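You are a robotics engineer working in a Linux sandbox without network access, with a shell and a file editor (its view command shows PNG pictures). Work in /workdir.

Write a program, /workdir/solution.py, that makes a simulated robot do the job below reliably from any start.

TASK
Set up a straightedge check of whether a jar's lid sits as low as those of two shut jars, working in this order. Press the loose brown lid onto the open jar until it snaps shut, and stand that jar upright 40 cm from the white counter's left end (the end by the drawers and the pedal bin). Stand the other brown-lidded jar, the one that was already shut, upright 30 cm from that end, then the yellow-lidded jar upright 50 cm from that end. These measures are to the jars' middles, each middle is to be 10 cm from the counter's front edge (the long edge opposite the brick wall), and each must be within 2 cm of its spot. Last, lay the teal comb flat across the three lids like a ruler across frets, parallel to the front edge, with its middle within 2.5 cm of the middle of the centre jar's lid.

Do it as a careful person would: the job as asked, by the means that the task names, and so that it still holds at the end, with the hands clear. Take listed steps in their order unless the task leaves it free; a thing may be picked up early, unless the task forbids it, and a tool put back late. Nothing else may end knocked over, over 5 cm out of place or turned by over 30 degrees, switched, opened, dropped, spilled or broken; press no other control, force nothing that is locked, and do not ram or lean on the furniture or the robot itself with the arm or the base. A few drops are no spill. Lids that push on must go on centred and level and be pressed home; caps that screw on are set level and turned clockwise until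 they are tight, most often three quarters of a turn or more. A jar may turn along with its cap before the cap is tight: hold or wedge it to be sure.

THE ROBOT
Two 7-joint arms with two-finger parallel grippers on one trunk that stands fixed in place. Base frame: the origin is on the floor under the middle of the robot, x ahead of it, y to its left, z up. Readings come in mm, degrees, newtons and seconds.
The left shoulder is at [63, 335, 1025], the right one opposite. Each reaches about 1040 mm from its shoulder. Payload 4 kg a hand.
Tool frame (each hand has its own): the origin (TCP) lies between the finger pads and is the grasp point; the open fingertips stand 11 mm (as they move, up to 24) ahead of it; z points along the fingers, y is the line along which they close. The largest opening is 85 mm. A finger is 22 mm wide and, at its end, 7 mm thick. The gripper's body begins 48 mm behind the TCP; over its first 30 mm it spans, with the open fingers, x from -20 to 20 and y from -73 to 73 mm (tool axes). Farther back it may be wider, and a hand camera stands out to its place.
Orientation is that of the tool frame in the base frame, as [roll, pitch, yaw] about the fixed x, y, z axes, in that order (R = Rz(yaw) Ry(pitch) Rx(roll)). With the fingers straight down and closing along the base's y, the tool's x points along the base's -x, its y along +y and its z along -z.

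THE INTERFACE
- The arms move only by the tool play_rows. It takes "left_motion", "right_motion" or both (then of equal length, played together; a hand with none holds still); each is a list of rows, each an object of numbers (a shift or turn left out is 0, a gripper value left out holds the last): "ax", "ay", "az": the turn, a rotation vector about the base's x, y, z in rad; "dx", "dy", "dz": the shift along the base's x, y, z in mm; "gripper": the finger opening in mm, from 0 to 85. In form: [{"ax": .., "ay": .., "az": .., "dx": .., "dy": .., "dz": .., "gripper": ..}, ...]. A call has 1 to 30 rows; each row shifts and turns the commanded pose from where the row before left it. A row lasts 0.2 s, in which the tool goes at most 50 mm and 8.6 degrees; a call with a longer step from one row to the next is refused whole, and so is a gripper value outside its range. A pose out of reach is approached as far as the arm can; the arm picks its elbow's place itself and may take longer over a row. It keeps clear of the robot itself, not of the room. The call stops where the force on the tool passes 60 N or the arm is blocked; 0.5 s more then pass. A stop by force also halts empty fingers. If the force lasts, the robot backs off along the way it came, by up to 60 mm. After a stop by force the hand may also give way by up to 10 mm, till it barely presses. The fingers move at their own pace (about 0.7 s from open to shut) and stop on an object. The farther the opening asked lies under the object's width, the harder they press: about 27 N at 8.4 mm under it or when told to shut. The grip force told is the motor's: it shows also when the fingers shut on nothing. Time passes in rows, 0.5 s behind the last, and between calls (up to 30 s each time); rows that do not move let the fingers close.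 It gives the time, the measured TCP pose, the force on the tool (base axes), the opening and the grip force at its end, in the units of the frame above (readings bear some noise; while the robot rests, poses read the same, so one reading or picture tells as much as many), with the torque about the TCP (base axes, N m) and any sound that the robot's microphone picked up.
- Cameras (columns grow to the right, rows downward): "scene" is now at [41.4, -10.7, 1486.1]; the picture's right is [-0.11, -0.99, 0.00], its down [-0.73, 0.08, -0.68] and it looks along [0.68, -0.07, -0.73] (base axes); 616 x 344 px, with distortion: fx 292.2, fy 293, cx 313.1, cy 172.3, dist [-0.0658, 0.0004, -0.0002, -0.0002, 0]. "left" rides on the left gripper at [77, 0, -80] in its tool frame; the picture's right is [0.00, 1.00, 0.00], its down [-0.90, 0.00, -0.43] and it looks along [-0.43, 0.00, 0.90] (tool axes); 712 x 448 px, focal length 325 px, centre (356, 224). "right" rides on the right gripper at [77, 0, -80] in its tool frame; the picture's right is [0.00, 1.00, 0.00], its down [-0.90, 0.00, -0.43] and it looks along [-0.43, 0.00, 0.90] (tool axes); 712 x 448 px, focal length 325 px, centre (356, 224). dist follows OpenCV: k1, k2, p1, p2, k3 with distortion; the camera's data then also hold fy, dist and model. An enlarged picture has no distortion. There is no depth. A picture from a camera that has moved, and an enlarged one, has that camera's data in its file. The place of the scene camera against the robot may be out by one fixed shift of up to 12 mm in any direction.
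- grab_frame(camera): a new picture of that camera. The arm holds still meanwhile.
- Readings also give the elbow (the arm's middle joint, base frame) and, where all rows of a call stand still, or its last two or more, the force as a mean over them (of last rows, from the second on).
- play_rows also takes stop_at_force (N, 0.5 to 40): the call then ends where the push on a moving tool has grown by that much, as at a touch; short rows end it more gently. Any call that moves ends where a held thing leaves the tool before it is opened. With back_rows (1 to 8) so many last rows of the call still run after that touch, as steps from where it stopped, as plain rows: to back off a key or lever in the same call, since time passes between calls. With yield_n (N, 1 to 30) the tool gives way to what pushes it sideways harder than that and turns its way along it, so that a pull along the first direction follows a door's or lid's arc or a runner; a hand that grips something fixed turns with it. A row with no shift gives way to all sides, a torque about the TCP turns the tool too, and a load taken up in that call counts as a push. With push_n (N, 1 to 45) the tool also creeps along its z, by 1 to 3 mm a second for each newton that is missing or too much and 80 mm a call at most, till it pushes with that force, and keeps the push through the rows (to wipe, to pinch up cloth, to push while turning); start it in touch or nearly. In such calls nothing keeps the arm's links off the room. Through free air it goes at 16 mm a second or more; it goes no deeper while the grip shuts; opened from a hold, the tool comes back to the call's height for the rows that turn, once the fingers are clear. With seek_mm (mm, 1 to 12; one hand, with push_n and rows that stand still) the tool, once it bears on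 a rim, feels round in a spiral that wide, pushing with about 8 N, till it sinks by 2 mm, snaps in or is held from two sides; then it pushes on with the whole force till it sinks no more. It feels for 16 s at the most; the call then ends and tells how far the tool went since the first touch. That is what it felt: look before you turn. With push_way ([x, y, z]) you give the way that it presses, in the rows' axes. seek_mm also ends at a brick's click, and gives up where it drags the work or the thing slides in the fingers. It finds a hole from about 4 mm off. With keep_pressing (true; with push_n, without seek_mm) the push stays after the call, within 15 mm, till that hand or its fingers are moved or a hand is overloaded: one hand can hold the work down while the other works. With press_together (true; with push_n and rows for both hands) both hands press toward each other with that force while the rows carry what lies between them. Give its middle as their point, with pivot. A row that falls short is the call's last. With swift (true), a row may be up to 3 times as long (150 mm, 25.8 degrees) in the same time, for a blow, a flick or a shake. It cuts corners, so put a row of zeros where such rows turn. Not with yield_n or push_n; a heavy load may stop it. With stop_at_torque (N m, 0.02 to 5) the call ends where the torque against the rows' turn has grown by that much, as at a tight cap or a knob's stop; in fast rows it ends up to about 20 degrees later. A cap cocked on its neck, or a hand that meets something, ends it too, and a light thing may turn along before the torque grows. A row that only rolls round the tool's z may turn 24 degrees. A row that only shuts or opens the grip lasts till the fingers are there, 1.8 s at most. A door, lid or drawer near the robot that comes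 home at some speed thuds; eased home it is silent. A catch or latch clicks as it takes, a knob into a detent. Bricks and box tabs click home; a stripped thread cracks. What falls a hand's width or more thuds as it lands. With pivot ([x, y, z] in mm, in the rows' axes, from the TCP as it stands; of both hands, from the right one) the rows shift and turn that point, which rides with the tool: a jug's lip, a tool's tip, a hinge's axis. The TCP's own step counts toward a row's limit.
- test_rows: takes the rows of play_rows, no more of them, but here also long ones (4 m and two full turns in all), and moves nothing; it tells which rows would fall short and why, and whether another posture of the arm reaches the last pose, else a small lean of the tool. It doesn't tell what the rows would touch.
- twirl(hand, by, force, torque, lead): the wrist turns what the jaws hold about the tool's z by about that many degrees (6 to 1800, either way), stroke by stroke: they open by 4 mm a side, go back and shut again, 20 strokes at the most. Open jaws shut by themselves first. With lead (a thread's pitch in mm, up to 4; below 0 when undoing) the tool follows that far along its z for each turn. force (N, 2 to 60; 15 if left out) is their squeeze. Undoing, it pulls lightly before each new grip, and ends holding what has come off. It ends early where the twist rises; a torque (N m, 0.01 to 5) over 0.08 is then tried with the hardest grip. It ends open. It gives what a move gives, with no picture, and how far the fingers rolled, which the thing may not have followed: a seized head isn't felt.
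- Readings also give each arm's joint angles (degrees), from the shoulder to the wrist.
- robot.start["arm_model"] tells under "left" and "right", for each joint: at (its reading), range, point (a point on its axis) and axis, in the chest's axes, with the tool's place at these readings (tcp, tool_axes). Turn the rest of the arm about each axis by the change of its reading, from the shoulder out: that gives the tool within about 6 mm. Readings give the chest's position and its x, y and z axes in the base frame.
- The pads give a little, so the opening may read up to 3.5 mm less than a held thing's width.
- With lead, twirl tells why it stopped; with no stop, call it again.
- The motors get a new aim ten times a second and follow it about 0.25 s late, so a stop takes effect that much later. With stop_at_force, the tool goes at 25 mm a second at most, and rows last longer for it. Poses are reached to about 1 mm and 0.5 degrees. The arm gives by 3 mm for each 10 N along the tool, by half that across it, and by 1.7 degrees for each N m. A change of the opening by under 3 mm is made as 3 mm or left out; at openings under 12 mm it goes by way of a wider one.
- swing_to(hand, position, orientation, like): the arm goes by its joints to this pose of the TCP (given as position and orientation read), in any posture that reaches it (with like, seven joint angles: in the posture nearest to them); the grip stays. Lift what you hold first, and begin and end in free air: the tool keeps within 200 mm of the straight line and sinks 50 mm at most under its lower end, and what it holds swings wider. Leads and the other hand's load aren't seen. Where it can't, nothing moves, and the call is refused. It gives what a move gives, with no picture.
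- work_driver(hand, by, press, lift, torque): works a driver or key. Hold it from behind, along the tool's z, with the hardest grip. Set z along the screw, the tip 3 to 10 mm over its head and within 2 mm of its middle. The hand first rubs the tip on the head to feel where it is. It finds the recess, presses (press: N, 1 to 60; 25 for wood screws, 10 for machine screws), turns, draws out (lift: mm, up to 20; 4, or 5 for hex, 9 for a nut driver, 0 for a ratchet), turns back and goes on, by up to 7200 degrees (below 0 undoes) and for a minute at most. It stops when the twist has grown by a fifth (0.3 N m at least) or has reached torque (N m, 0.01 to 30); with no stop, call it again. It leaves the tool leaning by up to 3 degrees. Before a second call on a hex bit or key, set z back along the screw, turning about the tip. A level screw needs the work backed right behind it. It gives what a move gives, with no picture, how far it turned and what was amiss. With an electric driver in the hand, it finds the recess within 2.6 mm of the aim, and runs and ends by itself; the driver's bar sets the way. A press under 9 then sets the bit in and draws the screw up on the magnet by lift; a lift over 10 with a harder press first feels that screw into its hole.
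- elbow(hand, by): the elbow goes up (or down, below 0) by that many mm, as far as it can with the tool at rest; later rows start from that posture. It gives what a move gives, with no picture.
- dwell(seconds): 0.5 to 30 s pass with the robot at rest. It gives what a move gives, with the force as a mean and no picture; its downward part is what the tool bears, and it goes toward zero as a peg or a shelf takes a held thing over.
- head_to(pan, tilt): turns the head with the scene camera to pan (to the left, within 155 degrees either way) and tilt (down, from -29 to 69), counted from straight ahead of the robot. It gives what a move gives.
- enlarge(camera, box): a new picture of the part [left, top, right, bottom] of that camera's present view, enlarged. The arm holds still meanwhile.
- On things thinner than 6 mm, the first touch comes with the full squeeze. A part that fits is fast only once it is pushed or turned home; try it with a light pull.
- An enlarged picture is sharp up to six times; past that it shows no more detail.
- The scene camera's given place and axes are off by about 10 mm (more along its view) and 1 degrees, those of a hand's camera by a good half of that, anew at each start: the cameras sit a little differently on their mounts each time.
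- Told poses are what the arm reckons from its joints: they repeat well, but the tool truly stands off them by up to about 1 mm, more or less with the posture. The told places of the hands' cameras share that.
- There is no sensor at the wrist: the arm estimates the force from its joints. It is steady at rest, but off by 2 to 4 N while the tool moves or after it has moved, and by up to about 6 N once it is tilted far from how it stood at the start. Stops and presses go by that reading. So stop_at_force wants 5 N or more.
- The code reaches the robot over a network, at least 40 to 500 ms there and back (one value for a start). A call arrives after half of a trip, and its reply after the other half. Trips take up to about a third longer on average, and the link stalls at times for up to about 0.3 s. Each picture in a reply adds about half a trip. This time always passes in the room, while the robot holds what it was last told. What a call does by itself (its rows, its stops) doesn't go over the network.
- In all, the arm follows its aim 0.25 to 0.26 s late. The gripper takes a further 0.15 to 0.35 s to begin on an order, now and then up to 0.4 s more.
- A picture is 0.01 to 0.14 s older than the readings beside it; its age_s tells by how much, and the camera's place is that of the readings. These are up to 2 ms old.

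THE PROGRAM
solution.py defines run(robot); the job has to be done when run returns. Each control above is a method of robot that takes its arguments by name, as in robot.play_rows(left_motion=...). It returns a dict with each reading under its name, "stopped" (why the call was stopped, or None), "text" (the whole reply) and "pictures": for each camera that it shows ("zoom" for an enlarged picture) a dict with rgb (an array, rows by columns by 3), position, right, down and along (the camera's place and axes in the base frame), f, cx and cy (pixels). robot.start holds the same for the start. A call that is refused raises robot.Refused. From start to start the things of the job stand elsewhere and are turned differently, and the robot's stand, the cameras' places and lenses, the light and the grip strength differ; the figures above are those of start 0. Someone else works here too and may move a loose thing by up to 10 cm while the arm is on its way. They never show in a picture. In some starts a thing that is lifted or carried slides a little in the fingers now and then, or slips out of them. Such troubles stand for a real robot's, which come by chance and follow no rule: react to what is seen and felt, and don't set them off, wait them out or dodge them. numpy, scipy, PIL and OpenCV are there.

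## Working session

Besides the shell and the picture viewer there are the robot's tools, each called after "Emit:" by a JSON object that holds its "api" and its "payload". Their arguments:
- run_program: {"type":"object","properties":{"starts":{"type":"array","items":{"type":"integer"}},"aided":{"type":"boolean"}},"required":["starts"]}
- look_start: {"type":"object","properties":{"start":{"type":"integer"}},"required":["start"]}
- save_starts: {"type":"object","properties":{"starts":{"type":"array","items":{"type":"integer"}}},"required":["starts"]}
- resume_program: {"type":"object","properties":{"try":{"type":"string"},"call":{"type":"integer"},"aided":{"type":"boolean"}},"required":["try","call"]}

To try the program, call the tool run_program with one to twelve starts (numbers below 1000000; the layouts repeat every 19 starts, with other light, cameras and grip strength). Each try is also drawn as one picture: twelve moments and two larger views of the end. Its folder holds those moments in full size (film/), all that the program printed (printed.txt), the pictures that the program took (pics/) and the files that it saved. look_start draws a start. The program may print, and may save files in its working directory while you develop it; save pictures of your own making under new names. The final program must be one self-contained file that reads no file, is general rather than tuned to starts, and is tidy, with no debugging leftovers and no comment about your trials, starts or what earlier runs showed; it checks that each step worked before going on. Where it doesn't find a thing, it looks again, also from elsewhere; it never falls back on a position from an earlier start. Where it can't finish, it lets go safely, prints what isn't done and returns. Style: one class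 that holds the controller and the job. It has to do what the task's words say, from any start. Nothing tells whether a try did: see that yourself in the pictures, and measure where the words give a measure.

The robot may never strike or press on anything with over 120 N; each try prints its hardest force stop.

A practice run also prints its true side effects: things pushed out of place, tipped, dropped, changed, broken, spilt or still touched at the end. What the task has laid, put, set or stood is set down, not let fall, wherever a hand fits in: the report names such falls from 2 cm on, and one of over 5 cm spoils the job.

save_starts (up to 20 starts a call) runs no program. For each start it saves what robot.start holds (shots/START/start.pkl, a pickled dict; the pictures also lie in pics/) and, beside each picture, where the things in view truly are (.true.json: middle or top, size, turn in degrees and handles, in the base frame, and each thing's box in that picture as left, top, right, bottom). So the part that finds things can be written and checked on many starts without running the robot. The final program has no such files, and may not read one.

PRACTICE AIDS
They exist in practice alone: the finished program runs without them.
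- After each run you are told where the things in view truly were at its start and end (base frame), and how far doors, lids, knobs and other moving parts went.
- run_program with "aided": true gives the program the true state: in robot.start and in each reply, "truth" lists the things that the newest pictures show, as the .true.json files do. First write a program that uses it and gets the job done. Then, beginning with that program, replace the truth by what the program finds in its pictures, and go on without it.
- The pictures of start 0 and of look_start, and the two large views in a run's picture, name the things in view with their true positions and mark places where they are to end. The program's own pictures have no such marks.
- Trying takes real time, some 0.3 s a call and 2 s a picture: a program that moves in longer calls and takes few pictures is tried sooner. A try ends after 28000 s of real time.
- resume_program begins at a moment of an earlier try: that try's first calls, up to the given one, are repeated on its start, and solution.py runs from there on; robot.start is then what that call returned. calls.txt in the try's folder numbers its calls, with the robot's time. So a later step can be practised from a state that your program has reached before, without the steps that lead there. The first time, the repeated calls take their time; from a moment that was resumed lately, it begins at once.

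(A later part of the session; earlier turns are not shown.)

```bash
cd /workdir && cat parts/a_head.py parts/c_job.py
```

```text
"""Shut a jar, stand three jars in a row on the counter and lay a comb across their lids.

Lengths are in mm and angles in degrees, in the robot's base frame. A hand's pose is
[x, y, z, heading, lean, roll]: with lean and roll at 0 the fingers point straight down, the heading
is the way that the camera stands out, and a lean points the fingers that way for a longer reach.
A thing is known by the middle of its top, its upward normal and, for the comb, its yaw.
"""
from contextlib import suppress
from itertools import permutations, product
from types import SimpleNamespace

import cv2
import numpy as np
from scipy.ndimage import distance_transform_edt, gaussian_filter1d, map_coordinates
from scipy.optimize import least_squares
from scipy.spatial.transform import Rotation

# The job: each jar's spot, as distances from the counter's left end and from its front edge.
SPOTS = {"centre jar": (400.0, 100.0), "brown jar": (300.0, 100.0), "yellow jar": (500.0, 100.0)}

# The things.
USUAL_COUNTER_HEIGHT = 900.0
LID_RADIUS, LID_HEIGHT = 36.0, 9.5
LABEL_RADIUS, LABEL_DEPTH = {"brown": 22.33, "yellow": 25.35}, 2.3
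JAR_RADIUS, RIM_HEIGHT, SHUT_HEIGHT = 32.0, 49.0, 53.0
COMB_LENGTH, COMB_WIDTH, COMB_HEIGHT = 175.0, 40.0, 4.0
THICKNESS = {"lid": LID_HEIGHT, "comb": COMB_HEIGHT}

# How high a jar is carried, and how far short of the open jar the lid stays while the camera looks at the rim.
LIFT, SIGHTING_GAP = 18.0, 62.0

# The robot.
SHOULDER = {"left": np.array([63.0, 335.0, 1025.0]), "right": np.array([63.0, -335.0, 1025.0])}
PARKED = {"left": (280, 460, 1150, -20, 0, 0), "right": (280, -460, 1150, 20, 0, 0)}
WRIST_LENGTH, ARM_SPAN, WOUND_UP = 310.0, 718.0, 120.0
CAMERA_PLACE, CAMERA_WAY = np.array([77.0, 0.0, -80.0]), np.array([-0.43, 0.0, 0.90])
WIDE_OPEN, PAD_HALF_WIDTH = 85.0, 11.0
UP = np.array([0.0, 0.0, 1.0])


# ---------------------------------------------------------------- geometry

def wrap(angle, period=360.0):
    return (angle + period / 2) % period - period / 2


def way(angle):
    return np.array([np.cos(np.radians(angle)), np.sin(np.radians(angle)), 0.0])


def unit(vector):
    return vector / np.linalg.norm(vector, axis=-1, keepdims=True)


def apart(a, b):
    """Horizontal distance."""
    return np.linalg.norm(np.asarray(a)[..., :2] - np.asarray(b)[..., :2], axis=-1)


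def slant(normal):
    return np.degrees(np.arccos(np.clip(normal[2], -1, 1)))


def tipping(normal):
    """The shortest rotation that takes the vertical to this normal."""
    axis = np.cross(UP, normal)
    return Rotation.from_rotvec(axis / max(np.linalg.norm(axis), 1e-9) * np.radians(slant(normal))).as_matrix()


def axes_of(pose):
    return Rotation.from_euler("xyz", [180 + pose[5], -pose[4], pose[3]], degrees=True).as_matrix()


def pose_of(position, axes, near_heading):
    roll, pitch, yaw = Rotation.from_matrix(axes).as_euler("xyz", degrees=True)
    return np.array([*position, near_heading + wrap(yaw - near_heading), -pitch, wrap(roll - 180)])


def shifted(pose, shift):
    return np.r_[np.asarray(pose[:3], float) + shift, pose[3:]]


def at_height(pose, z):
    return np.r_[pose[:2], z, pose[3:]]


def rows_along(poses):
    """The rows that lead from each pose to the next."""
    rows = []
    for before, after in zip(poses, poses[1:]):
        rotation = Rotation.from_matrix(axes_of(after) @ axes_of(before).T).as_rotvec()
        rows.append(dict(zip(("dx", "dy", "dz", "ax", "ay", "az"), map(float, [*(after - before)[:3], *rotation]))))
    return rows


def bearing(hand, point):
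    return np.degrees(np.arctan2(point[1] - SHOULDER[hand][1], point[0] - SHOULDER[hand][0]))


def stretch(hand, pose):
    """Distance from the shoulder to the wrist; infinite where the wrist can't bend that far."""
    along = axes_of(pose)[:, 2]
    wrist = pose[:3] - WRIST_LENGTH * along
    arm = wrist - SHOULDER[hand]
    length = np.linalg.norm(arm)
    if length < 280 or unit(arm) @ along < -0.6 or abs(wrap(pose[3] - bearing(hand, wrist))) > 135:
        return np.inf
    return length


def tip_depth(opening):
    """How far the fingertips stand ahead of the TCP."""
    return np.interp(opening, [0, 20, 44, 60, 76, 85], [24.5, 24.7, 22.3, 19.2, 14.7, 11.3])


def finger_points(opening, side):
    """Points on the outline of one finger, in the tool frame."""
    outline = [(0, 0, 11), (7, 0, 11), (0, 38, 11), (8, 18, 11), (14, 27, 14), (23, 38, 14), (31, 48, 17),
               (31, 60, 20)]
    return np.array([(x * half, side * (opening / 2 + out), tip_depth(opening) - back)
                     for out, back, half in outline for x in (-1, 0, 1)])


def hand_points(opening):
    """Points on the outline of the fingers and the camera, in the tool frame."""
    camera = list(product((50, 78, 105), (-25, 0, 25), (-58,)))
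    return np.vstack([finger_points(opening, -1), finger_points(opening, 1), camera])


def gap_to(thing, points):
    """How far the points stay off a thing (below 0: inside it)."""
    offset = points - thing.top
    if thing.kind == "comb":
        beside = np.maximum(abs(offset @ way(thing.yaw)) - COMB_LENGTH / 2,
                            abs(offset @ way(thing.yaw + 90)) - COMB_WIDTH / 2)
    else:
        beside = apart(points, thing.top) - LID_RADIUS
    return np.maximum(beside, offset @ thing.normal)


def misplaced(thing, top):
    """How far a sighting lies off a thing's known place; a part of the comb tells that only across it."""
    if thing.kind != "comb":
        return apart(top, thing.top)
    offset = top - thing.top
    return max(abs(offset @ way(thing.yaw + 90)), abs(offset @ way(thing.yaw)) - 0.7 * COMB_LENGTH)


def footprint(thing, top=None, yaw=None):
    """Points on a thing's outline, where it is or where it is to be."""
    top = thing.top if top is None else top
    if thing.kind != "comb":
        return top + np.array([radius * way(a) for a in range(0, 360, 20) for radius in (0, LID_RADIUS)])
    axes = tipping(thing.normal) if yaw is None else np.eye(3)
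    yaw = thing.yaw if yaw is None else yaw
    return top + np.array([(a * COMB_LENGTH * way(yaw) + b * COMB_WIDTH * way(yaw + 90)) / 2
                           for a in np.linspace(-1, 1, 13) for b in (-1, 0, 1)]) @ axes.T


# ---------------------------------------------------------------- the controller and the job

class StraightedgeCheck:
    """Drives the robot through the job, choosing each step from what the cameras last showed."""

    def __init__(self, robot):
        self.robot, self.reading = robot, robot.start
        self.aim = {hand: self.measured(hand, bearing(hand, self.reading[hand + "_position"])) for hand in SHOULDER}
        self.mount, self.posture = {hand: np.zeros(6) for hand in SHOULDER}, {}
        self.misses = dict.fromkeys(SHOULDER, 0)
        self.hand, self.held, self.snapped, self.depth_scale = "left", None, False, 1.0
        self.counter, self.counter_doubt, self.corner, self.yaw = USUAL_COUNTER_HEIGHT, 3.0, None, None
        self.things, self.open_place = {}, None
        self.map = level_grid((550, 0), 0, 600, 4.0)
        self.clutter = np.zeros(self.map.shape[:2], bool)
        self.room = np.full(self.clutter.shape, 100.0)

    # ------------------------------------------------------------ the job

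    def run(self):
        try:
            self.survey()
            for _ in range(20):
                if not self.next_step():
                    print("Done: the lid is shut, the three jars stand in their row and the comb lies across them.")
                    break
            else:
                raise RuntimeError("the steps kept failing")
        except (RuntimeError, ValueError, cv2.error, self.robot.Refused) as trouble:
            print(f"Stopped: {trouble}. Not done: {', '.join(self.left_to_do()) or 'the last check'}.")
        self.withdraw()

    def left_to_do(self):
        if len(self.things) < 4:
            return ["the whole job"]
        steps = ["shutting the open jar"] if "lid" in self.things else []
        steps += [f"standing the {name}" for name in SPOTS if not self.stands(name)]
        return steps + ([] if self.comb_lies() else ["laying the comb"])

    def next_step(self):
        """Does the first thing that is still to do and looks at the result. False when nothing is left."""
        if "lid" in self.things and slant(self.things["lid"].normal) > 12:
            print("Laying the lid flat.")
            self.put("lid", self.free_place("lid"))
            return True
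        if "lid" in self.things:
            print("Shutting the open jar.")
            self.shut_jar()
            return True
        for name in SPOTS:
            if not self.stands(name):
                blocker = self.blocker(name, self.spot(name))
                print(f"Setting the {blocker} aside." if blocker else f"Standing the {name}.")
                self.put(blocker or name, self.free_place(blocker) if blocker else self.spot(name))
                return True
        if not self.comb_lies():
            print("Laying the comb.")
            self.put("comb", self.things["centre jar"].top + COMB_HEIGHT * UP)
            return True
        for name in set(SPOTS) - self.find("comb"):
            self.find(name)
        return bool(self.left_to_do())

    def stands(self, name):
        jar = self.things[name]
        return (jar.kind != "open" and apart(jar.top, self.spot(name)) < 8
                and abs(jar.top[2] - self.counter - SHUT_HEIGHT) < 6)

    def comb_lies(self):
        comb, lid = self.things["comb"], self.things["centre jar"].top
        return (apart(comb.top, lid) < 10 and abs(wrap(comb.yaw - self.yaw, 180)) < 4
                and abs(comb.top[2] - self.counter - SHUT_HEIGHT - COMB_HEIGHT) < 6 and slant(comb.normal) < 6)

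    def under_comb(self, jar):
        comb = self.things["comb"]
        return comb.top[2] > self.counter + 15 and apart(footprint(comb), jar.top).min() < LID_RADIUS + 15

    def blocker(self, name, goal):
        """What lies on this jar or where it is to go, if anything does."""
        jar = self.things[name]
        if self.under_comb(jar):
            return "comb"
        outline = footprint(jar, at_height(goal, self.counter))
        return next((other for other, thing in self.things.items()
                     if other != name and gap_to(thing, outline).min() < 4), None)

    def put(self, name, top):
        """Takes a thing, sets it down level with the middle of its top at this point, and looks at it."""
        plan = self.take(name, top)
        if plan and self.carry(plan):
            self.set_down()
        self.release()
        self.find(name)

    def shut_jar(self):
        """Puts the loose lid on the open jar. Once it has snapped home, the two count as the centre jar."""
        lid, jar = self.things["lid"], self.things["centre jar"]
        plan, self.snapped = self.take("lid", at_height(jar.top, self.counter + SHUT_HEIGHT)), False
        if plan and not self.seat_lid(plan) and self.holding():
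            self.lay_lid_back(plan)
        self.release()
        self.find("lid")
        if lid.top[2] < self.counter + RIM_HEIGHT - 5:
            self.find("centre jar")
            return
        if not self.snapped and slant(lid.normal) < 3.5:
            self.press_with_fingertips(lid)
            self.find("lid")
        if self.snapped or abs(lid.top[2] - self.counter - SHUT_HEIGHT) < 1 and slant(lid.normal) < 3.5:
            self.open_place = lid.top
            self.things["centre jar"] = self.things.pop("lid")

    def seat_lid(self, plan):
        for _ in range(4):
            if not self.sight_jar(plan):
                break
            if self.press_lid_on(plan):
                return True
        return False

    def sight_jar(self, plan):
        """With the lid in hand, measures the open jar's rim from straight above. False if it isn't to be had."""
        jar, over = self.things["centre jar"], self.counter + SHUT_HEIGHT + LID_HEIGHT + 8
        for _ in range(4):
            seat = at_height(jar.top, self.counter + SHUT_HEIGHT)
            cost, heading = min((self.placing_cost(self.hand, "lid", seat, plan.heading + turn, plan.lean)
                                 + 0.15 * abs(turn), plan.heading + turn) for turn in range(-90, 91, 15))
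            if cost == np.inf or not self.raise_held(over):
                break
            plan.heading = heading
            self.move(self.placing_pose(at_height(seat, over) - SIGHTING_GAP * way(heading), heading), speed=120)
            view = self.check_held()
            found = self.sightings(view, "open", jar.top, 110) if view else []
            if not found:
                break
            shift, jar.top = apart(found[0].top, jar.top), found[0].top
            if shift < 10:
                return True
        return False

    def press_lid_on(self, plan):
        """Hooks the held lid over one side of the rim, which centres the two, rolls it level and presses it home.

        Gives False, without having pressed, if the lid did not sink into its seat.
        """
        seat = at_height(self.things["centre jar"].top, self.counter + SHUT_HEIGHT)
        self.move(self.placing_pose(seat + (LID_HEIGHT + 8) * UP, plan.heading), speed=100)
        if self.check_held() is None:
            return False
        level, onward = self.placing_pose(seat, plan.heading), way(bearing(self.hand, seat))
        edge, tilt = seat - JAR_RADIUS * onward - LID_HEIGHT * UP, tipping(unit(UP - 0.23 * onward))
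        tilted = pose_of(edge + tilt @ (level[:3] - edge), tilt @ axes_of(level), level[3])
        self.move(shifted(tilted, 11 * UP - 7 * onward), speed=40)
        for pose, ahead, above, speed in ((tilted, -7, 1.5, 12), (tilted, 4, 1.5, 10), (level, 7, 2.5, 4)):
            if self.move(shifted(pose, ahead * onward + above * UP), speed=speed, guard=12) or not self.holding():
                return self.snapped
        if self.held.top[2] - seat[2] > 4:
            return self.snapped
        if self.move(shifted(level, 6.5 * onward - 8 * UP), speed=8, guard=7) and self.holding():
            self.press()
            return True
        return self.snapped

    def press(self):
        """Presses down from touch, harder and harder, till the lid has snapped home or the force is ample."""
        touch = self.aim[self.hand]
        rest = self.reading[self.hand + "_ft_force"][2]
        for depth in range(6, 31, 3):
            stop = self.move(shifted(touch, -depth * UP), speed=15)
            force = self.reading[self.hand + "_ft_force"][2] - rest
            if stop or force > (14 if self.snapped else 30):
                break
        self.move(at_height(touch, self.measured(self.hand)[2]), speed=40)

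    def press_with_fingertips(self, lid):
        self.hand, pose = self.poke_pose(lid, lid.top)
        self.travel(at_height(pose, self.safe_height()), opening=0)
        if self.move(shifted(pose, -5 * UP), speed=20, guard=7):
            self.press()
        self.rise()

    def lay_lid_back(self, plan):
< truncated lines 342-720 >
...raise RuntimeError("the counter's edges can't be made out")

    def identify(self, views):
        """Names the things: the newest good sighting of each counts."""
        more = [("left", 200, 150), ("right", 560, 150), ("left", 400, 220), ("right", 680, 200), ("left", 100, 250)]
        while True:
            for view in views:
                for found in sorted(self.all_sightings(view), key=lambda f: f.exact):
                    low = found.top[2] < self.counter + 30
                    name = {"open": "centre jar", "yellow": "yellow jar", "comb": "comb",
                            "brown": "lid" if low else "brown jar"}[found.kind]
                    known = self.things.get(name)
                    if known is None or (found.likeness > known.likeness if found.kind == "open" else found.exact):
                        self.things[name] = found
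            if len(self.things) == 5 and (self.things["centre jar"].likeness > 0.5 or not more):
                break
            if not more:
                missing = {"lid", "comb", *SPOTS} - set(self.things)
                self.things = {}
                raise RuntimeError("not found: " + ", ".join(sorted(missing)))
            self.hand, *station = more.pop(0)
            views.append(self.view_from_above(self.on_counter(*station)))
        for view in views:
            self.map_clutter(view)

    def find(self, name):
        """Looks for a thing from above its last place, then from elsewhere. Gives the names of all that it saw."""
        last, kind = self.things[name].top, self.things[name].kind
        stations = (self.on_counter(s, d) for s, d in ((200, 150), (420, 180), (620, 160), (350, 330)))
        for number, place in enumerate([last, None, *stations]):
            if place is None:
                self.park()
                hints = sorted(self.head_sightings(kind), key=lambda hint: apart(hint, last))
                known = [t.top for other, t in self.things.items() if other != name and t.kind == kind]
                place = next((hint for hint in hints if all(apart(hint, top) > 55 for top in known)),
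                             last + 60 * way(self.yaw + 90))
            if number or apart(place, SHOULDER[self.hand]) > 800:
                self.hand = min(SHOULDER, key=lambda hand: apart(place, SHOULDER[hand]))
            view = self.view_from_above(place, 270 if number == 0 else 320)
            seen = self.update(view)
            if name not in seen and apart(self.things[name].top, place) > 12 and self.things[name].top is not last:
                view = self.view_from_above(self.things[name].top, 270)
                seen = self.update(view)
            self.map_clutter(view)
            if name in seen:
                self.notice_loose_lid()
                return seen
        raise RuntimeError(f"the {name} is not to be found lying or standing the right way up")

    def notice_loose_lid(self):
        """If the centre jar's lid turns out to lie on the counter, the jar counts as open again."""
        if "lid" not in self.things and self.things["centre jar"].top[2] < self.counter + 25:
            self.things["lid"] = self.things["centre jar"]
            self.things["centre jar"] = SimpleNamespace(kind="open", top=self.open_place, normal=UP, yaw=0.0)
            self.find("centre jar")

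    def resight(self, view, thing, leeway):
        """Whether a view shows a thing within so many mm of where it is thought to be; refines its place."""
        for found in self.sightings(view, thing.kind, thing.top, 60, thing.normal):
            top = at_level(view, found.top, thing.top[2])
            if misplaced(thing, top) < leeway or slant(thing.normal) > 6:
                self.depth_scale = 1.0
                if found.exact and slant(thing.normal) <= 6:
                    thing.top, thing.yaw = top, found.yaw
                    self.depth_scale = np.clip((top - view.origin)[2] / (found.top - view.origin)[2], 0.97, 1.03)
                return True
        return False

    def update(self, view):
        """Matches what a view shows to the known things. Gives the names of those whose place is now sure."""
        sightings, seen = self.all_sightings(view), set()
        for kind in ("comb", "open", "brown", "yellow"):
            found = sorted((f for f in sightings if f.kind == kind), key=lambda f: not f.exact)[:3]
            names = [name for name, thing in self.things.items() if thing.kind == kind]

            def place(sighting, name):
                return sighting.top if sighting.exact else at_level(view, sighting.top, self.things[name].top[2])

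            def cost(sighting, name):
                if name is None:
                    return np.sqrt(500 if sighting.exact else 150)
                return np.sqrt(np.linalg.norm(place(sighting, name) - self.things[name].top))

            best = min(permutations(names + [None] * len(found), len(found)),
                       key=lambda order: sum(map(cost, found, order)))
            for sighting, name in zip(found, best):
                if name is None:
                    continue
                thing, top = self.things[name], place(sighting, name)
                still_steep = min(slant(thing.normal), slant(sighting.normal)) > 35 and misplaced(thing, top) < 8
                face_on = unit(view.origin - top) @ thing.normal > 0.85
                if sighting.exact and not (still_steep and face_on):
                    thing.top, thing.normal, thing.yaw = top, sighting.normal, sighting.yaw
                elif misplaced(thing, top) > 12:
                    thing.top, thing.yaw = top, sighting.yaw
                if sighting.exact or name in SPOTS and self.under_comb(thing):
                    seen.add(name)
        return seen

    def all_sightings(self, view):
        """Everything of the job that a hand camera's view shows on the counter."""
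        area, top = sight_area(view, self.counter), self.counter + SHUT_HEIGHT
        lids, jar = find_lids(view, *area, (self.counter + LID_HEIGHT, top)), self.things.get("centre jar")
        for lid, z in product(lids, (self.counter + LID_HEIGHT, top)):
            if abs(lid.top[2] - z) < 2 + 3e-5 * np.sum((lid.top - view.origin) ** 2) and slant(lid.normal) < 3.5:
                lid.top, lid.normal = at_level(view, lid.top, z), UP
        if jar and jar.kind == "open" and not any(lid.exact and apart(lid.top, jar.top) < 130 for lid in lids):
            for leaning in find_leaning_lid(view, jar.top, self.counter):
                lids = [leaning] + [lid for lid in lids if apart(lid.top, leaning.top) > 50]
        found = lids + find_comb(view, *area, (self.counter + COMB_HEIGHT, top + COMB_HEIGHT))
        if jar is None or jar.kind == "open" and all(apart(lid.top, jar.top) > 45 for lid in lids):
            found += self.sightings(view, "open", *area)[:1]
        return [f for f in found if self.edge_gap(f.top) > 0 and f.top[2] > self.counter - 15]

    def sightings(self, view, kind, middle, half, facing=UP):
        """The things of one kind that a view shows over the counter, round a point and at about its height."""
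        if kind == "comb":
            found = find_comb(view, middle, 2 * half, [middle[2]])
        elif kind == "open":
            jar = self.things.get("centre jar")
            found = [f for f in find_open_jar(view, middle, half, self.counter)
                     if jar is None or apart(f.top, jar.top) < 130 or f.likeness > 0.6]
        else:
            found = [lid for lid in find_lids(view, middle, half, [middle[2]], facing) if lid.kind == kind]
        return [f for f in found if self.edge_gap(f.top) > 0]

    def head_sightings(self, kind):
        """Rough places of things of one kind, from the head camera."""
        middle = self.on_counter(380, 150) + {"comb": COMB_HEIGHT, "open": RIM_HEIGHT}.get(kind, 30) * UP
        view = self.picture("scene")
        return [at_level(view, found.top, middle[2]) for found in self.sightings(view, kind, middle, 350)]

    def map_clutter(self, view):
        """Notes where the counter is not bare, leaving out the things of the job."""
        grid = self.map + (self.counter + 3) * UP
        smooth = np.log(cv2.GaussianBlur(view.light, (0, 0), 1.0))
        rough = np.hypot(*np.gradient(smooth)) > 0.03
        shown = (sample(view, view.seen, grid) > 0.99) & (apart(grid, view.origin) < view.origin[2] - self.counter)
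        for thing in self.things.values():
            for z in np.linspace(self.counter, thing.top[2], 4):
                shown &= gap_to(thing, at_level(view, grid, z) - 30 * UP) > 16
        bare = sample(view, cv2.blur((view.plain & ~rough).astype(np.float32), (5, 5)), grid) > 0.6
        self.clutter[shown] = ~bare[shown]
        self.clutter &= self.edge_gap(grid) > 12
        self.room = 4.0 * distance_transform_edt(~self.clutter)

    def viewing_pose(self, hand, target, distance, heading, lean):
        """A pose that has the camera facing a point, or as near to that as the arm reaches."""
        pose = np.array([0, 0, 0, heading, lean, 0.0])
        axes = axes_of(pose)
        pose[:3] = target - axes @ (CAMERA_PLACE + distance * CAMERA_WAY)
        return self.within_reach(hand, at_height(pose, max(pose[2], self.safe_height())))

    @staticmethod
    def within_reach(hand, pose):
        inward = unit((SHOULDER[hand] - pose[:3]) * [1, 1, 0])
        for shift in sorted(range(-150, 400, 10), key=abs):
            if stretch(hand, shifted(pose, shift * inward)) <= ARM_SPAN - 15:
                return shifted(pose, shift * inward)
        raise RuntimeError("a place to look from is out of reach")

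    def view_from_above(self, point, height=310):
        target = at_height(point, self.counter)
        self.travel(self.viewing_pose(self.hand, target, height, bearing(self.hand, target), 22), opening=WIDE_OPEN)
        return self.picture(self.hand, margin=9 if self.mount[self.hand].any() else 45)

    def picture(self, camera, margin=9):
        """A new view. In a hand camera's view the fingers and a margin round them count as unseen."""
        view = make_view(self.robot.grab_frame(camera=camera)["pictures"][camera])
        if camera in SHOULDER:
            remount(view, self.mount[camera])
            pose, fingers = self.measured(camera), np.zeros(view.seen.shape, np.uint8)
            for side in (-1, 1):
                points = pose[:3] + finger_points(self.reading[camera + "_grip_width"], side) @ axes_of(pose).T
                cv2.fillConvexPoly(fingers, cv2.convexHull(project(view, points).astype(np.int32)), 1)
            view.seen &= cv2.dilate(fingers, np.ones((margin, margin))) == 0
        return view

    # ------------------------------------------------------------ moving

    def measured(self, hand, near_heading=None):
        axes = Rotation.from_euler("xyz", self.reading[hand + "_orientation"], degrees=True).as_matrix()
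        return pose_of(self.reading[hand + "_position"], axes,
                       self.aim[hand][3] if near_heading is None else near_heading)

    def joints(self):
        return np.array(self.reading[self.hand + "_joint angles"], float)

    def play(self, rows, **options):
        self.reading = self.robot.play_rows(**{self.hand + "_motion": rows}, **options)
        self.snapped |= "snap" in self.reading.get("heard", "")
        if self.holding():
            self.follow_hand()
        return self.reading["stopped"]

    def move(self, pose, speed=220, opening=None, guard=None):
        """Moves the working hand straight to a pose at so many mm a second. Gives why it stopped short, or None."""
        start, pose = self.aim[self.hand], np.array(pose, float)
        turn = np.abs(pose[3:] - start[3:]).sum()
        count = int(max(1, np.ceil(np.linalg.norm(pose[:3] - start[:3]) / (0.2 * speed)), np.ceil(turn / 8)))
        poses = np.linspace(start, pose, count + 1)
        rows = rows_along(poses)
        if opening is not None:
            rows[0]["gripper"] = float(opening)
        was_holding = self.holding()
        for first in range(0, count, 30):
            stop = self.play(rows[first:first + 30], **({"stop_at_force": guard} if guard else {}))
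            self.aim[self.hand] = poses[min(first + 30, count)]
            if stop or "out of reach" in self.reading["text"]:
                reached = poses[np.argmin(np.linalg.norm(poses[:, :3] - self.measured(self.hand)[:3], axis=1))]
                now = self.measured(self.hand, reached[3])
                self.aim[self.hand] = np.r_[now[:3], pose[3:]] if stop and turn < 1 else now
                if was_holding and not self.holding():
                    self.follow_hand()
                return stop
        return None

    def rise(self):
        """Raises the working hand clear of the things: straight up, and leaning outward if the arm needs that."""
        height = self.safe_height()
        if self.aim[self.hand][2] < height - 1:
            self.move(at_height(self.aim[self.hand], height), speed=120)
        if self.aim[self.hand][2] < height - 5:
            pose = self.aim[self.hand]
            self.move([*pose[:2], height, pose[3], max(pose[4], 0) + 10, 0], speed=60)

    def travel(self, pose, opening=None):
        """Takes the working hand to a pose over the things, with the other hand out of the way.

        An arm that winds up on the way, or gets stuck at a joint's end, sets out again from its parking place.
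        """
        working, other = self.hand, "right" if self.hand == "left" else "left"
        if apart(self.aim[other], PARKED[other]) > 20:
            self.hand = other
            self.park()
            self.hand = working
        self.rise()
        if self.move(pose, opening=opening):
            return
        if np.linalg.norm(self.aim[self.hand][:3] - pose[:3]) > 40 or abs(self.joints()[:5:2]).max() > WOUND_UP:
            self.park()
            self.move(pose)

    def park(self):
        """Takes the working hand to its parking place, and the arm back to the posture that it first had there."""
        parked = np.array(PARKED[self.hand], float)
        self.rise()
        self.move(parked)
        if abs(self.joints() - self.posture[self.hand]).max() < 40:
            return
        if self.aim[self.hand][2] < parked[2] - 5:
            self.move(at_height(self.aim[self.hand], parked[2]))
        with suppress(self.robot.Refused):
            self.reading = self.robot.swing_to(hand=self.hand, position=parked[:3].tolist(),
                                               orientation=[180.0, 0.0, parked[3]],
                                               like=self.posture[self.hand].tolist())
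            self.aim[self.hand] = self.measured(self.hand, parked[3])

    def withdraw(self):
        """Sets down whatever is held and takes the hands clear."""
        self.release()
        self.travel(PARKED[self.hand])


def run(robot):
    StraightedgeCheck(robot).run()
```

```bash
cd /workdir && cat parts/z_dev.py; tail -n 110 runs/030_start157/printed.txt | cut -c1-220
```

```text
# ---- development only: log beliefs against the truth
import pickle, traceback
class Dev(StraightedgeCheck):
    def __init__(s, robot):
        super().__init__(robot); s.truth=None; s.saved=[]
    def tru(s, thing):
        T=s.truth or []
        nm={'open':'body butter jar','comb':'comb'}.get(thing.kind,'lid')
        T=[t for t in T if t['name']==nm]
        if not T: return ''
        t=min(T,key=lambda t:apart(t['centre'],thing.top))
        e=thing.top-np.r_[t['centre'][:2],t['foot_top_z'][1]]
        return 'err(%.1f %.1f %.1f'%tuple(e)+(' yaw %.1f'%wrap(thing.yaw-t['yaw'],180) if nm=='comb' else '')+(' truetilt %s'%t['tilt'] if t['tilt'] else '')+')'
    def desc(s,n,t): return f"{n} {np.round(t.top,1)} sl {slant(t.normal):.1f} {s.tru(t)}"
    def play(s, rows, **o):
        r=super().play(rows,**o); h=s.hand; l=s.reading
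        print(f"   t={l['t']} {h[0]} {np.round(s.measured(h),1).tolist()} Fz={l[h+'_ft_force'][2]} w={l[h+'_grip_width']} g={l[h+'_grasp_force']} {o or ''} {(r or '')[:90]} {l.get('heard','')}", [x for x in l['text'].split('\n') if 'short' in x and not r] or '')
        return r
    def picture(s, camera, **k):
        grab=s.robot.grab_frame; got={}
        class P:
            def __getattr__(_,k): return getattr(real,k)
            def grab_frame(_,**k):
                r=grab(**k); got.update(r); return r
        real=s.robot; s.robot=P()
        try: v=super().picture(camera,**k)
        finally: s.robot=real
        s.truth=got.get('truth')
        s.saved.append(dict(camera=camera,pic=got['pictures'][camera],truth=s.truth,mount=s.mount.get(camera),reading={k:v for k,v in s.reading.items() if k not in('pictures','truth')},held=s.held and s.held.kind,who=[f.name for f in traceback.extract_stack()[-4:-1]]))
        print('   PIC',len(s.saved)-1,camera,s.saved[-1]['who'])
        return v
    def update(s,view):
        r=super().update(view); print('  seen:',' | '.join(n[:6]+' '+(s.tru(s.things[n]) or str(np.round(s.things[n].top))) for n in r)); return r
    def resight(s,view,thing,leeway):
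        r=super().resight(view,thing,leeway); print('  resight',r,s.desc('',thing)); return r
    def check_held(s):
        b=s.held.top.copy() if s.held is not None else 0
        r=super().check_held()
        print('  held:', s.desc('',s.held)+f' change {np.round(s.held.top-b,1)}' if r is not None else 'LOST'); return r
    def calibrate(s,hand,st):
        r=super().calibrate(hand,st); m=s.mount[hand]; print('MOUNT',hand,np.round(m[:3],1),np.round(np.degrees(m[3:]),2),'counter %.1f'%s.counter); return r
    def survey(s):
        super().survey()
        T=[t for t in s.robot.start.get('truth',[]) if t['name'].startswith('counter')]
        print('CORNER',np.round(s.corner[:2],1),'%.2f'%s.yaw, 'err %s'%np.round((s.corner-(np.array(T[0]['top'])-410*way(-45)-130*way(45)))[:2],1) if T else '')
        for n,t in s.things.items(): print('THING',s.desc(n,t))
    def plan(s,name,goal):
        p=super().plan(name,goal); print('  plan',name,p and (p.hand,p.lean,round(p.pick[3]),round(p.heading),p.along,np.round(p.route).tolist())); return p
    def park(s):
        j=s.joints(); t=s.reading['t']; super().park(); print('PARK',s.hand,np.round(j).astype(int).tolist(),'->',np.round(s.joints()).astype(int).tolist(),'%.0fs'%(s.reading['t']-t),traceback.extract_stack()[-2].name,traceback.extract_stack()[-2].lineno,s.reading['stopped'] or '')
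    def can_follow(s,name,plan):
        r=super().can_follow(name,plan); print('FOLLOW',name,s.hand,r,np.round(s.joints()).astype(int).tolist()); return r
    def sight_jar(s,plan):
        r=super().sight_jar(plan); print('  jar',r,s.desc('',s.things['centre jar'])); return r
    def run(s):
        try: super().run()
        except Exception: traceback.print_exc(); print(traceback.format_exc())
        pickle.dump(dict(saved=s.saved,clutter=s.clutter,counter=s.counter,corner=s.corner,yaw=s.yaw,mount=s.mount),open('log.pkl','wb'))
        print(' '*3000)
def run(robot):
    Dev(robot).run()
   t=145.2 r [440.2, 19.9, 1064.6, 43.4, 22.0, -0.1] Fz=0.9 w=85.3 g=0.0    
   PIC 30 right ['put', 'find', 'view_from_above']
  seen: centre err(-0.1 0.6 -1.1) | comb err(0.5 0.1 -1.1 yaw -0.2) | brown  err(-0.0 1.5 -1.1)
Standing the yellow jar.
  plan yellow jar ('right', 12, 0, 0, 0, [[715.0, -91.0, 970.0], [600.0, -105.0, 970.0]])
   t=148.0 r [715.0, -91.8, 1004.6, -0.0, 12.0, 0.4] Fz=-0.6 w=85.3 g=0.0    
FOLLOW yellow jar right True [21, 50, -3, 38, 6, 81, -23]
   PIC 31 right ['next_step', 'put', 'take']
  seen: yellow err(0.1 1.3 -1.1)
   t=149.1 r [714.3, -91.2, 1004.0, 0.1, 12.1, 0.2] Fz=0.4 w=85.3 g=0.0    
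   t=151.9 r [714.0, -91.2, 948.9, 0.1, 12.1, 0.2] Fz=-1.4 w=85.3 g=0.2 {'stop_at_force': 6}   
   PIC 32 right ['put', 'take', 'lower_around']
  resight True  [713.5 -90.8 951.9] sl 0.0 err(-0.5 1.2 -1.1)
   t=153.2 r [714.0, -91.2, 949.2, 0.1, 12.1, 0.3] Fz=-0.3 w=71.6 g=26.3    
   t=154.2 r [713.5, -91.3, 966.8, 0.1, 12.1, 0.2] Fz=-2.0 w=71.6 g=26.4    
   PIC 33 right ['take', 'check_held', 'check_held']
  held:  [713.1 -89.9 969. ] sl 0.1 err(-0.9 1.1 -1.0) change [ 0.1  1.4 -0.5]
   t=155.2 r [713.7, -91.4, 968.4, 0.1, 12.1, 0.2] Fz=-1.9 w=71.6 g=26.0    
   t=156.9 r [600.1, -106.5, 968.0, 0.2, 12.2, 0.3] Fz=-2.2 w=71.6 g=26.2    
   PIC 34 right ['carry', 'check_held', 'check_held']
  held:  [ 599.8 -105.4  970.6] sl 0.1 err(-0.2 0.6 -1.4) change [ 0.1 -0.3  0.3]
   t=157.9 r [600.6, -106.8, 967.6, 0.1, 12.1, 0.2] Fz=-2.8 w=71.6 g=25.8    
   t=158.9 r [600.4, -106.0, 958.5, 0.1, 12.1, 0.2] Fz=-3.1 w=71.6 g=25.8 {'stop_at_force': 6}   
   t=161.0 r [600.3, -105.9, 949.4, 0.1, 12.1, 0.3] Fz=1.5 w=71.6 g=25.2 {'stop_at_force': 6} stopped in row 8 (right hand): the force on the tool changed by as much as was asked; the   
   t=162.2 r [600.2, -105.9, 949.4, 0.1, 12.1, 0.3] Fz=1.5 w=85.3 g=0.1    
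   t=163.3 r [600.0, -105.9, 1003.5, 0.1, 12.1, 0.3] Fz=-2.5 w=85.3 g=0.1    
   t=165.1 r [577.2, -114.9, 1064.6, 23.2, 22.0, 0.0] Fz=0.1 w=85.3 g=0.0    
   PIC 35 right ['put', 'find', 'view_from_above']
  seen: yellow err(-0.4 1.6 -1.1) | comb err(-0.1 1.0 -1.1 yaw 0.0)
Laying the comb.
  plan comb ('left', 0, -45, -45, 0, [[616.0, 53.0, 969.0], [530.0, -34.0, 969.0]])
   t=168.5 r [279.9, -459.9, 1150.5, 20.1, 0.2, 0.2] Fz=-1.8 w=85.3 g=0.0    
PARK right [15, 20, -10, 84, 5, 55, -3] -> [-14, -9, 14, 95, 2, 94, 48] 3s travel 1308 
   t=172.4 l [617.7, 53.8, 1006.0, -44.8, -0.1, 0.0] Fz=0.1 w=53.3 g=0.0    
FOLLOW comb left True [13, 53, -47, 41, 36, 96, 3]
   PIC 36 left ['next_step', 'put', 'take']
  seen: centre err(-1.7 -0.6 -1.1) | comb err(-1.4 0.6 -1.1 yaw -0.1)
   t=174.4 l [616.2, 52.4, 1005.1, -44.8, -0.1, 0.0] Fz=0.2 w=53.3 g=0.1    
   t=178.4 l [615.5, 52.8, 923.4, -44.8, -0.2, 0.0] Fz=2.3 w=53.3 g=0.1 {'stop_at_force': 6}   
   t=179.9 l [615.6, 52.6, 920.6, -44.8, -0.1, 0.0] Fz=2.5 w=53.6 g=0.2 {'stop_at_force': 6} stopped in row 5 (left hand): the force on the tool changed by as much as was asked; the c  
   t=180.7 l [615.5, 52.2, 921.5, -44.8, -0.1, 0.0] Fz=1.8 w=53.3 g=0.0    
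   PIC 37 left ['put', 'take', 'lower_around']
  resight True  [614.2  51.8 902.9] sl 0.0 err(-1.8 -0.2 -1.1 yaw -0.1)
   t=182.1 l [615.6, 52.0, 923.3, -44.8, -0.0, 0.1] Fz=3.4 w=40.0 g=26.1    
   t=183.0 l [615.7, 52.6, 940.1, -44.8, -0.1, 0.0] Fz=0.3 w=40.0 g=25.8    
   PIC 38 left ['take', 'check_held', 'check_held']
  held:  [615.   53.2 919.7] sl 0.1 err(-2.0 0.2 -1.3 yaw 0.2) change [-0.1 -0.   0. ]
   t=184.7 l [615.2, 52.5, 989.5, -44.8, -0.1, 0.0] Fz=-1.6 w=28.4 g=0.0  stopped in row 4 (left hand): the held thing left the tool; the commanded pose is now the   
The hold was lost.
   t=186.1 l [615.2, 52.5, 989.3, -44.8, -0.1, 0.0] Fz=-1.7 w=53.3 g=0.0    
   t=186.9 l [615.3, 52.8, 1004.2, -44.8, -0.1, 0.0] Fz=-1.0 w=53.3 g=0.0    
   t=188.7 l [592.2, 64.9, 1064.1, -27.0, 21.9, 0.1] Fz=-0.2 w=85.3 g=0.0    
   PIC 39 left ['put', 'find', 'view_from_above']
  seen: yellow err(-0.9 0.6 -1.1) | comb err(-1.1 1.3 -1.1 yaw 0.1)
Laying the comb.
  plan comb ('left', 0, -45, -45, 0, [[629.0, 66.0, 969.0], [528.0, -36.0, 969.0]])
   t=190.8 l [628.7, 66.4, 1004.6, -44.6, -0.0, 0.0] Fz=1.9 w=53.3 g=0.0    
FOLLOW comb left True [12, 53, -45, 40, 35, 96, 6]
   PIC 40 left ['next_step', 'put', 'take']
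  seen: centre err(-1.0 -0.4 -1.1) | comb err(-1.1 1.2 -1.1 yaw -0.1)
   t=192.0 l [628.2, 66.4, 1003.8, -45.0, -0.1, 0.1] Fz=1.3 w=53.3 g=0.1    
   t=196.0 l [628.9, 66.6, 921.3, -45.0, -0.2, 0.1] Fz=2.0 w=53.3 g=0.1 {'stop_at_force': 6}   
   t=197.4 l [628.7, 66.5, 920.7, -45.0, -0.1, 0.1] Fz=2.6 w=53.3 g=0.2 {'stop_at_force': 6} stopped in row 4 (left hand): the force on the tool changed by as much as was asked; the c  
   t=198.2 l [628.3, 66.3, 921.7, -45.0, -0.1, 0.1] Fz=1.2 w=53.3 g=0.0    
   PIC 41 left ['put', 'take', 'lower_around']
  resight True  [628.4  64.9 902.9] sl 0.0 err(-1.6 -0.1 -1.1 yaw -0.2)
   t=199.5 l [628.9, 66.3, 923.1, -45.0, -0.0, 0.0] Fz=3.4 w=40.0 g=25.8    
   t=200.5 l [628.4, 66.3, 939.6, -45.0, -0.1, 0.1] Fz=-0.9 w=40.0 g=25.7    
   PIC 42 left ['take', 'check_held', 'check_held']
  held:  [628.6  66.1 919.4] sl 0.1 err(-1.4 0.1 -1.6 yaw -0.1) change [-0.2  0.2  0. ]
   t=202.0 l [628.6, 66.4, 989.6, -45.0, -0.1, 0.1] Fz=-0.8 w=40.0 g=26.1    
   t=204.0 l [528.6, -34.5, 989.9, -44.4, 0.0, 0.3] Fz=-0.9 w=28.4 g=0.0  stopped in row 7 (left hand): the held thing left the tool; the commanded pose is now the   
The hold was lost.
   t=205.4 l [528.3, -34.9, 989.7, -44.5, -0.0, 0.3] Fz=-0.7 w=53.3 g=0.0    
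   t=206.2 l [528.2, -34.5, 1004.2, -44.5, -0.0, 0.2] Fz=-2.0 w=53.3 g=0.0    
   t=207.5 l [509.7, -18.9, 1064.0, -38.0, 21.8, 0.3] Fz=0.9 w=85.3 g=0.0    
   PIC 43 left ['put', 'find', 'view_from_above']
  seen: brown  err(-1.1 1.0 -1.1) | centre err(-1.0 -0.4 -1.1) | comb err(-0.8 0.5 -1.1 yaw 0.3) | yellow err(-0.6 0.2 -1.1)
Laying the comb.
  plan comb ('left', 0, -45, -45, 0, [[550.0, -13.0, 969.0], [529.0, -35.0, 969.0]])
   t=209.6 l [550.1, -12.9, 1003.5, -44.4, -0.2, 0.1] Fz=0.6 w=53.3 g=0.0    
FOLLOW comb left True [19, 49, -45, 50, 32, 91, -7]
   PIC 44 left ['next_step', 'put', 'take']
  seen: brown  err(-2.2 1.4 -1.1) | centre err(-1.0 -0.4 -1.1) | comb err(-1.4 0.2 -1.1 yaw 0.2) | yellow err(-0.6 0.2 -1.1)
   t=210.8 l [550.4, -13.0, 1004.1, -44.3, -0.1, 0.1] Fz=0.7 w=53.3 g=0.0    
   t=212.8 l [549.7, -13.1, 973.7, -44.3, -0.0, 0.0] Fz=4.4 w=53.6 g=1.0 {'stop_at_force': 6}   
   PIC 45 left ['put', 'take', 'lower_around']
  resight True  [549.6 -13.  955.9] sl 0.0 err(-1.4 -0.0 -1.1 yaw 0.2)
   t=214.2 l [549.0, -14.0, 975.9, -44.4, 0.2, 0.2] Fz=5.8 w=40.0 g=25.6    
   t=215.1 l [549.3, -13.0, 990.2, -44.3, -0.0, 0.5] Fz=-0.4 w=40.0 g=25.6    
   PIC 46 left ['take', 'check_held', 'check_held']
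  held:  [548.8 -12.8 970.2] sl 0.4 err(-2.2 0.2 -1.8 yaw -0.2 truetilt 1) change [-0.4 -0.2  0. ]
   t=216.1 l [549.2, -12.9, 990.2, -44.3, -0.0, 0.5] Fz=-0.2 w=40.0 g=25.9    
   t=217.1 l [529.9, -35.3, 988.4, -44.7, -0.0, 0.7] Fz=-0.4 w=40.0 g=25.8    
   PIC 47 left ['carry', 'check_held', 'check_held']
  held:  [529.5 -34.9 968.4] sl 0.5 err(-1.5 0.1 -1.6 yaw 0.4 truetilt 1) change [0.1 0.1 0. ]
   t=218.0 l [529.8, -35.6, 988.5, -44.8, 0.0, 0.6] Fz=-0.1 w=40.0 g=26.0    
   t=218.8 l [529.1, -35.6, 984.1, -44.7, -0.0, 0.6] Fz=0.2 w=40.0 g=25.8 {'stop_at_force': 6}   
   t=221.1 l [528.9, -36.0, 976.2, -44.8, 0.2, 0.4] Fz=0.9 w=40.0 g=25.4 {'stop_at_force': 6} stopped in row 9 (left hand): the force on the tool changed by as much as was asked; the c  
   t=222.2 l [528.8, -36.0, 976.1, -44.8, 0.2, 0.4] Fz=0.0 w=53.3 g=0.0    
   t=223.2 l [528.7, -35.4, 1004.0, -44.8, 0.3, 0.4] Fz=-1.2 w=53.3 g=0.0    
   t=224.8 l [508.9, -20.2, 1064.9, -38.0, 21.9, 0.0] Fz=-0.1 w=85.3 g=0.0    
   PIC 48 left ['put', 'find', 'view_from_above']
  seen: brown  err(-2.2 1.4 -1.1) | centre err(-5.0 -4.4 -1.1) | comb err(-1.1 0.9 -1.1 yaw 0.4) | yellow err(-0.6 0.2 -1.1)
   t=226.0 l [509.3, -19.0, 1064.4, -38.0, 21.8, 0.0] Fz=-0.4 w=85.3 g=0.1    
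   PIC 49 left ['next_step', 'find', 'view_from_above']
  seen: brown  err(-2.2 1.4 -1.1) | centre err(-5.0 -4.4 -1.1) | comb err(-0.9 1.0 -1.1 yaw 0.4) | yellow err(-0.6 0.2 -1.1)
Done: the lid is shut, the three jars stand in their row and the comb lies across them.
   t=229.7 l [279.4, 460.6, 1150.6, -19.6, 0.3, 0.2] Fz=0.3 w=85.3 g=0.1    
                                                                                                                                                                                                                            
```

```bash
cd /workdir && grep -n -A42 -m1 "Laying the comb" runs/030_start149/printed.txt | cut -c1-200; ls runs/030_start157; ls runs/029_start157 ; cat runs/029_start157/printed.txt | head -30
```

```text
165:Laying the comb.
166-  plan comb ('left', 0, -45, -45, 0, [[601.0, 50.0, 970.0], [530.0, -36.0, 970.0]])
167-   t=189.7 r [281.0, -459.1, 1149.3, 19.9, 0.2, -0.1] Fz=0.6 w=85.3 g=0.0    
168-PARK right [23, 19, 2, 84, -1, 55, 2] -> [-2, -10, 23, 96, 4, 93, 45] 4s travel 1308 
169-   t=193.7 l [601.3, 49.0, 1005.9, -44.7, -0.2, 0.3] Fz=0.4 w=53.1 g=0.1    
170-FOLLOW comb left True [16, 48, -33, 46, 24, 91, 6]
171-   PIC 36 left ['next_step', 'put', 'take']
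172-  seen: comb err(0.6 -0.3 0.4 yaw 0.2) | centre err(0.1 0.2 0.4)
173-   t=196.1 l [602.4, 47.9, 1005.9, -44.7, -0.2, 0.3] Fz=-0.7 w=53.1 g=0.1    
174-   t=200.2 l [602.1, 47.6, 924.1, -44.7, -0.2, 0.3] Fz=1.5 w=53.1 g=0.0 {'stop_at_force': 6}   
175-   t=202.0 l [601.8, 48.1, 920.7, -44.7, -0.2, 0.2] Fz=1.2 w=53.1 g=0.3 {'stop_at_force': 6} stopped in row 5 (left hand): the force on the tool changed by as much as was asked; the c  
176-   t=202.9 l [601.8, 47.8, 921.4, -44.7, -0.2, 0.3] Fz=-0.7 w=53.1 g=0.1    
177-   PIC 37 left ['put', 'take', 'lower_around']
178-  resight True  [601.7  49.8 904.4] sl 0.0 err(0.7 -0.2 0.4 yaw -0.0)
179-   t=204.7 l [602.0, 47.5, 923.0, -44.7, -0.1, 0.2] Fz=1.6 w=40.0 g=44.0    
180-   t=205.8 l [602.0, 47.7, 939.2, -44.7, -0.1, 0.3] Fz=-1.2 w=40.0 g=44.0    
181-   PIC 38 left ['take', 'check_held', 'check_held']
182-  held:  [601.1  49.1 920.6] sl 0.1 err(1.1 0.1 -0.4 yaw 0.4) change [0.3 0.1 0. ]
183-   t=207.4 l [601.4, 47.9, 983.7, -44.7, -0.1, 0.3] Fz=-0.8 w=28.4 g=0.1  stopped in row 4 (left hand): the held thing left the tool; the commanded pose is now the   
184-The hold was lost.
185-   t=208.7 l [601.5, 47.9, 983.7, -44.7, -0.1, 0.3] Fz=-1.0 w=53.1 g=0.0    
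186-   t=209.6 l [601.7, 48.1, 1004.8, -44.7, -0.1, 0.3] Fz=-1.2 w=53.1 g=0.0    
187-   t=211.3 l [578.5, 61.1, 1066.4, -27.8, 21.9, 0.1] Fz=1.6 w=85.3 g=0.0    
188-   PIC 39 left ['put', 'find', 'view_from_above']
189-  seen: yellow err(-0.0 -0.8 0.4) | comb err(0.1 0.4 0.4 yaw 0.1) | centre err(-0.2 0.2 0.4)
190-Laying the comb.
191-  plan comb ('left', 20, -43, -45, -25, [[589.0, 35.0, 970.0], [529.0, -37.0, 970.0]])
192-   t=213.4 l [568.4, 54.8, 1005.3, -42.8, 19.9, 0.1] Fz=-0.8 w=53.1 g=0.0    
193-FOLLOW comb left True [2, 31, -38, 84, 19, 53, 1]
194-   PIC 40 left ['next_step', 'put', 'take']
195-  seen: comb err(0.2 0.2 0.4 yaw -0.3) | centre err(0.0 0.2 0.4)
196-   t=215.1 l [569.0, 54.6, 1005.7, -43.2, 19.9, 0.0] Fz=1.9 w=53.1 g=0.0    
197-   t=219.0 l [568.8, 54.4, 924.8, -43.2, 19.9, 0.0] Fz=1.0 w=53.1 g=0.0 {'stop_at_force': 6}   
198-   t=220.7 l [569.4, 54.4, 923.1, -43.2, 19.8, 0.0] Fz=2.1 w=53.1 g=0.8 {'stop_at_force': 6} stopped in row 4 (left hand): the force on the tool changed by as much as was asked; the c  
199-   t=221.6 l [569.2, 54.2, 924.3, -43.2, 19.9, 0.0] Fz=0.8 w=53.1 g=0.0    
200-   PIC 41 left ['put', 'take', 'lower_around']
201-  resight False  [589.2  35.2 904.4] sl 0.0 err(54.2 -41.8 0.4 yaw -0.3)
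202-   t=223.6 l [568.5, 54.2, 1005.8, -43.2, 19.9, 0.0] Fz=0.3 w=53.1 g=0.0    
203-   t=225.2 l [566.5, 47.3, 1065.8, -29.4, 21.9, 0.2] Fz=1.4 w=85.3 g=0.1    
204-   PIC 42 left ['take', 'find', 'view_from_above']
205-  seen: yellow err(0.4 -0.8 0.4) | comb err(0.6 0.3 0.4 yaw 0.2) | centre err(0.0 0.1 0.4)
206-  plan comb ('left', 0, -43, -45, 25, [[536.0, 77.0, 970.0], [529.0, -37.0, 970.0]])
207-   t=227.6 l [553.7, 60.8, 1005.2, -42.5, 0.2, 0.3] Fz=1.0 w=53.1 g=0.1    
calls.txt
film
film.png
log.pkl
pics
printed.txt
solution.py
calls.txt
film
film.png
pics
printed.txt
solution.py
Shutting the open jar.
Standing the centre jar.
Standing the brown jar.
Standing the yellow jar.
Laying the comb.
Done: the lid is shut, the three jars stand in their row and the comb lies across them.
```

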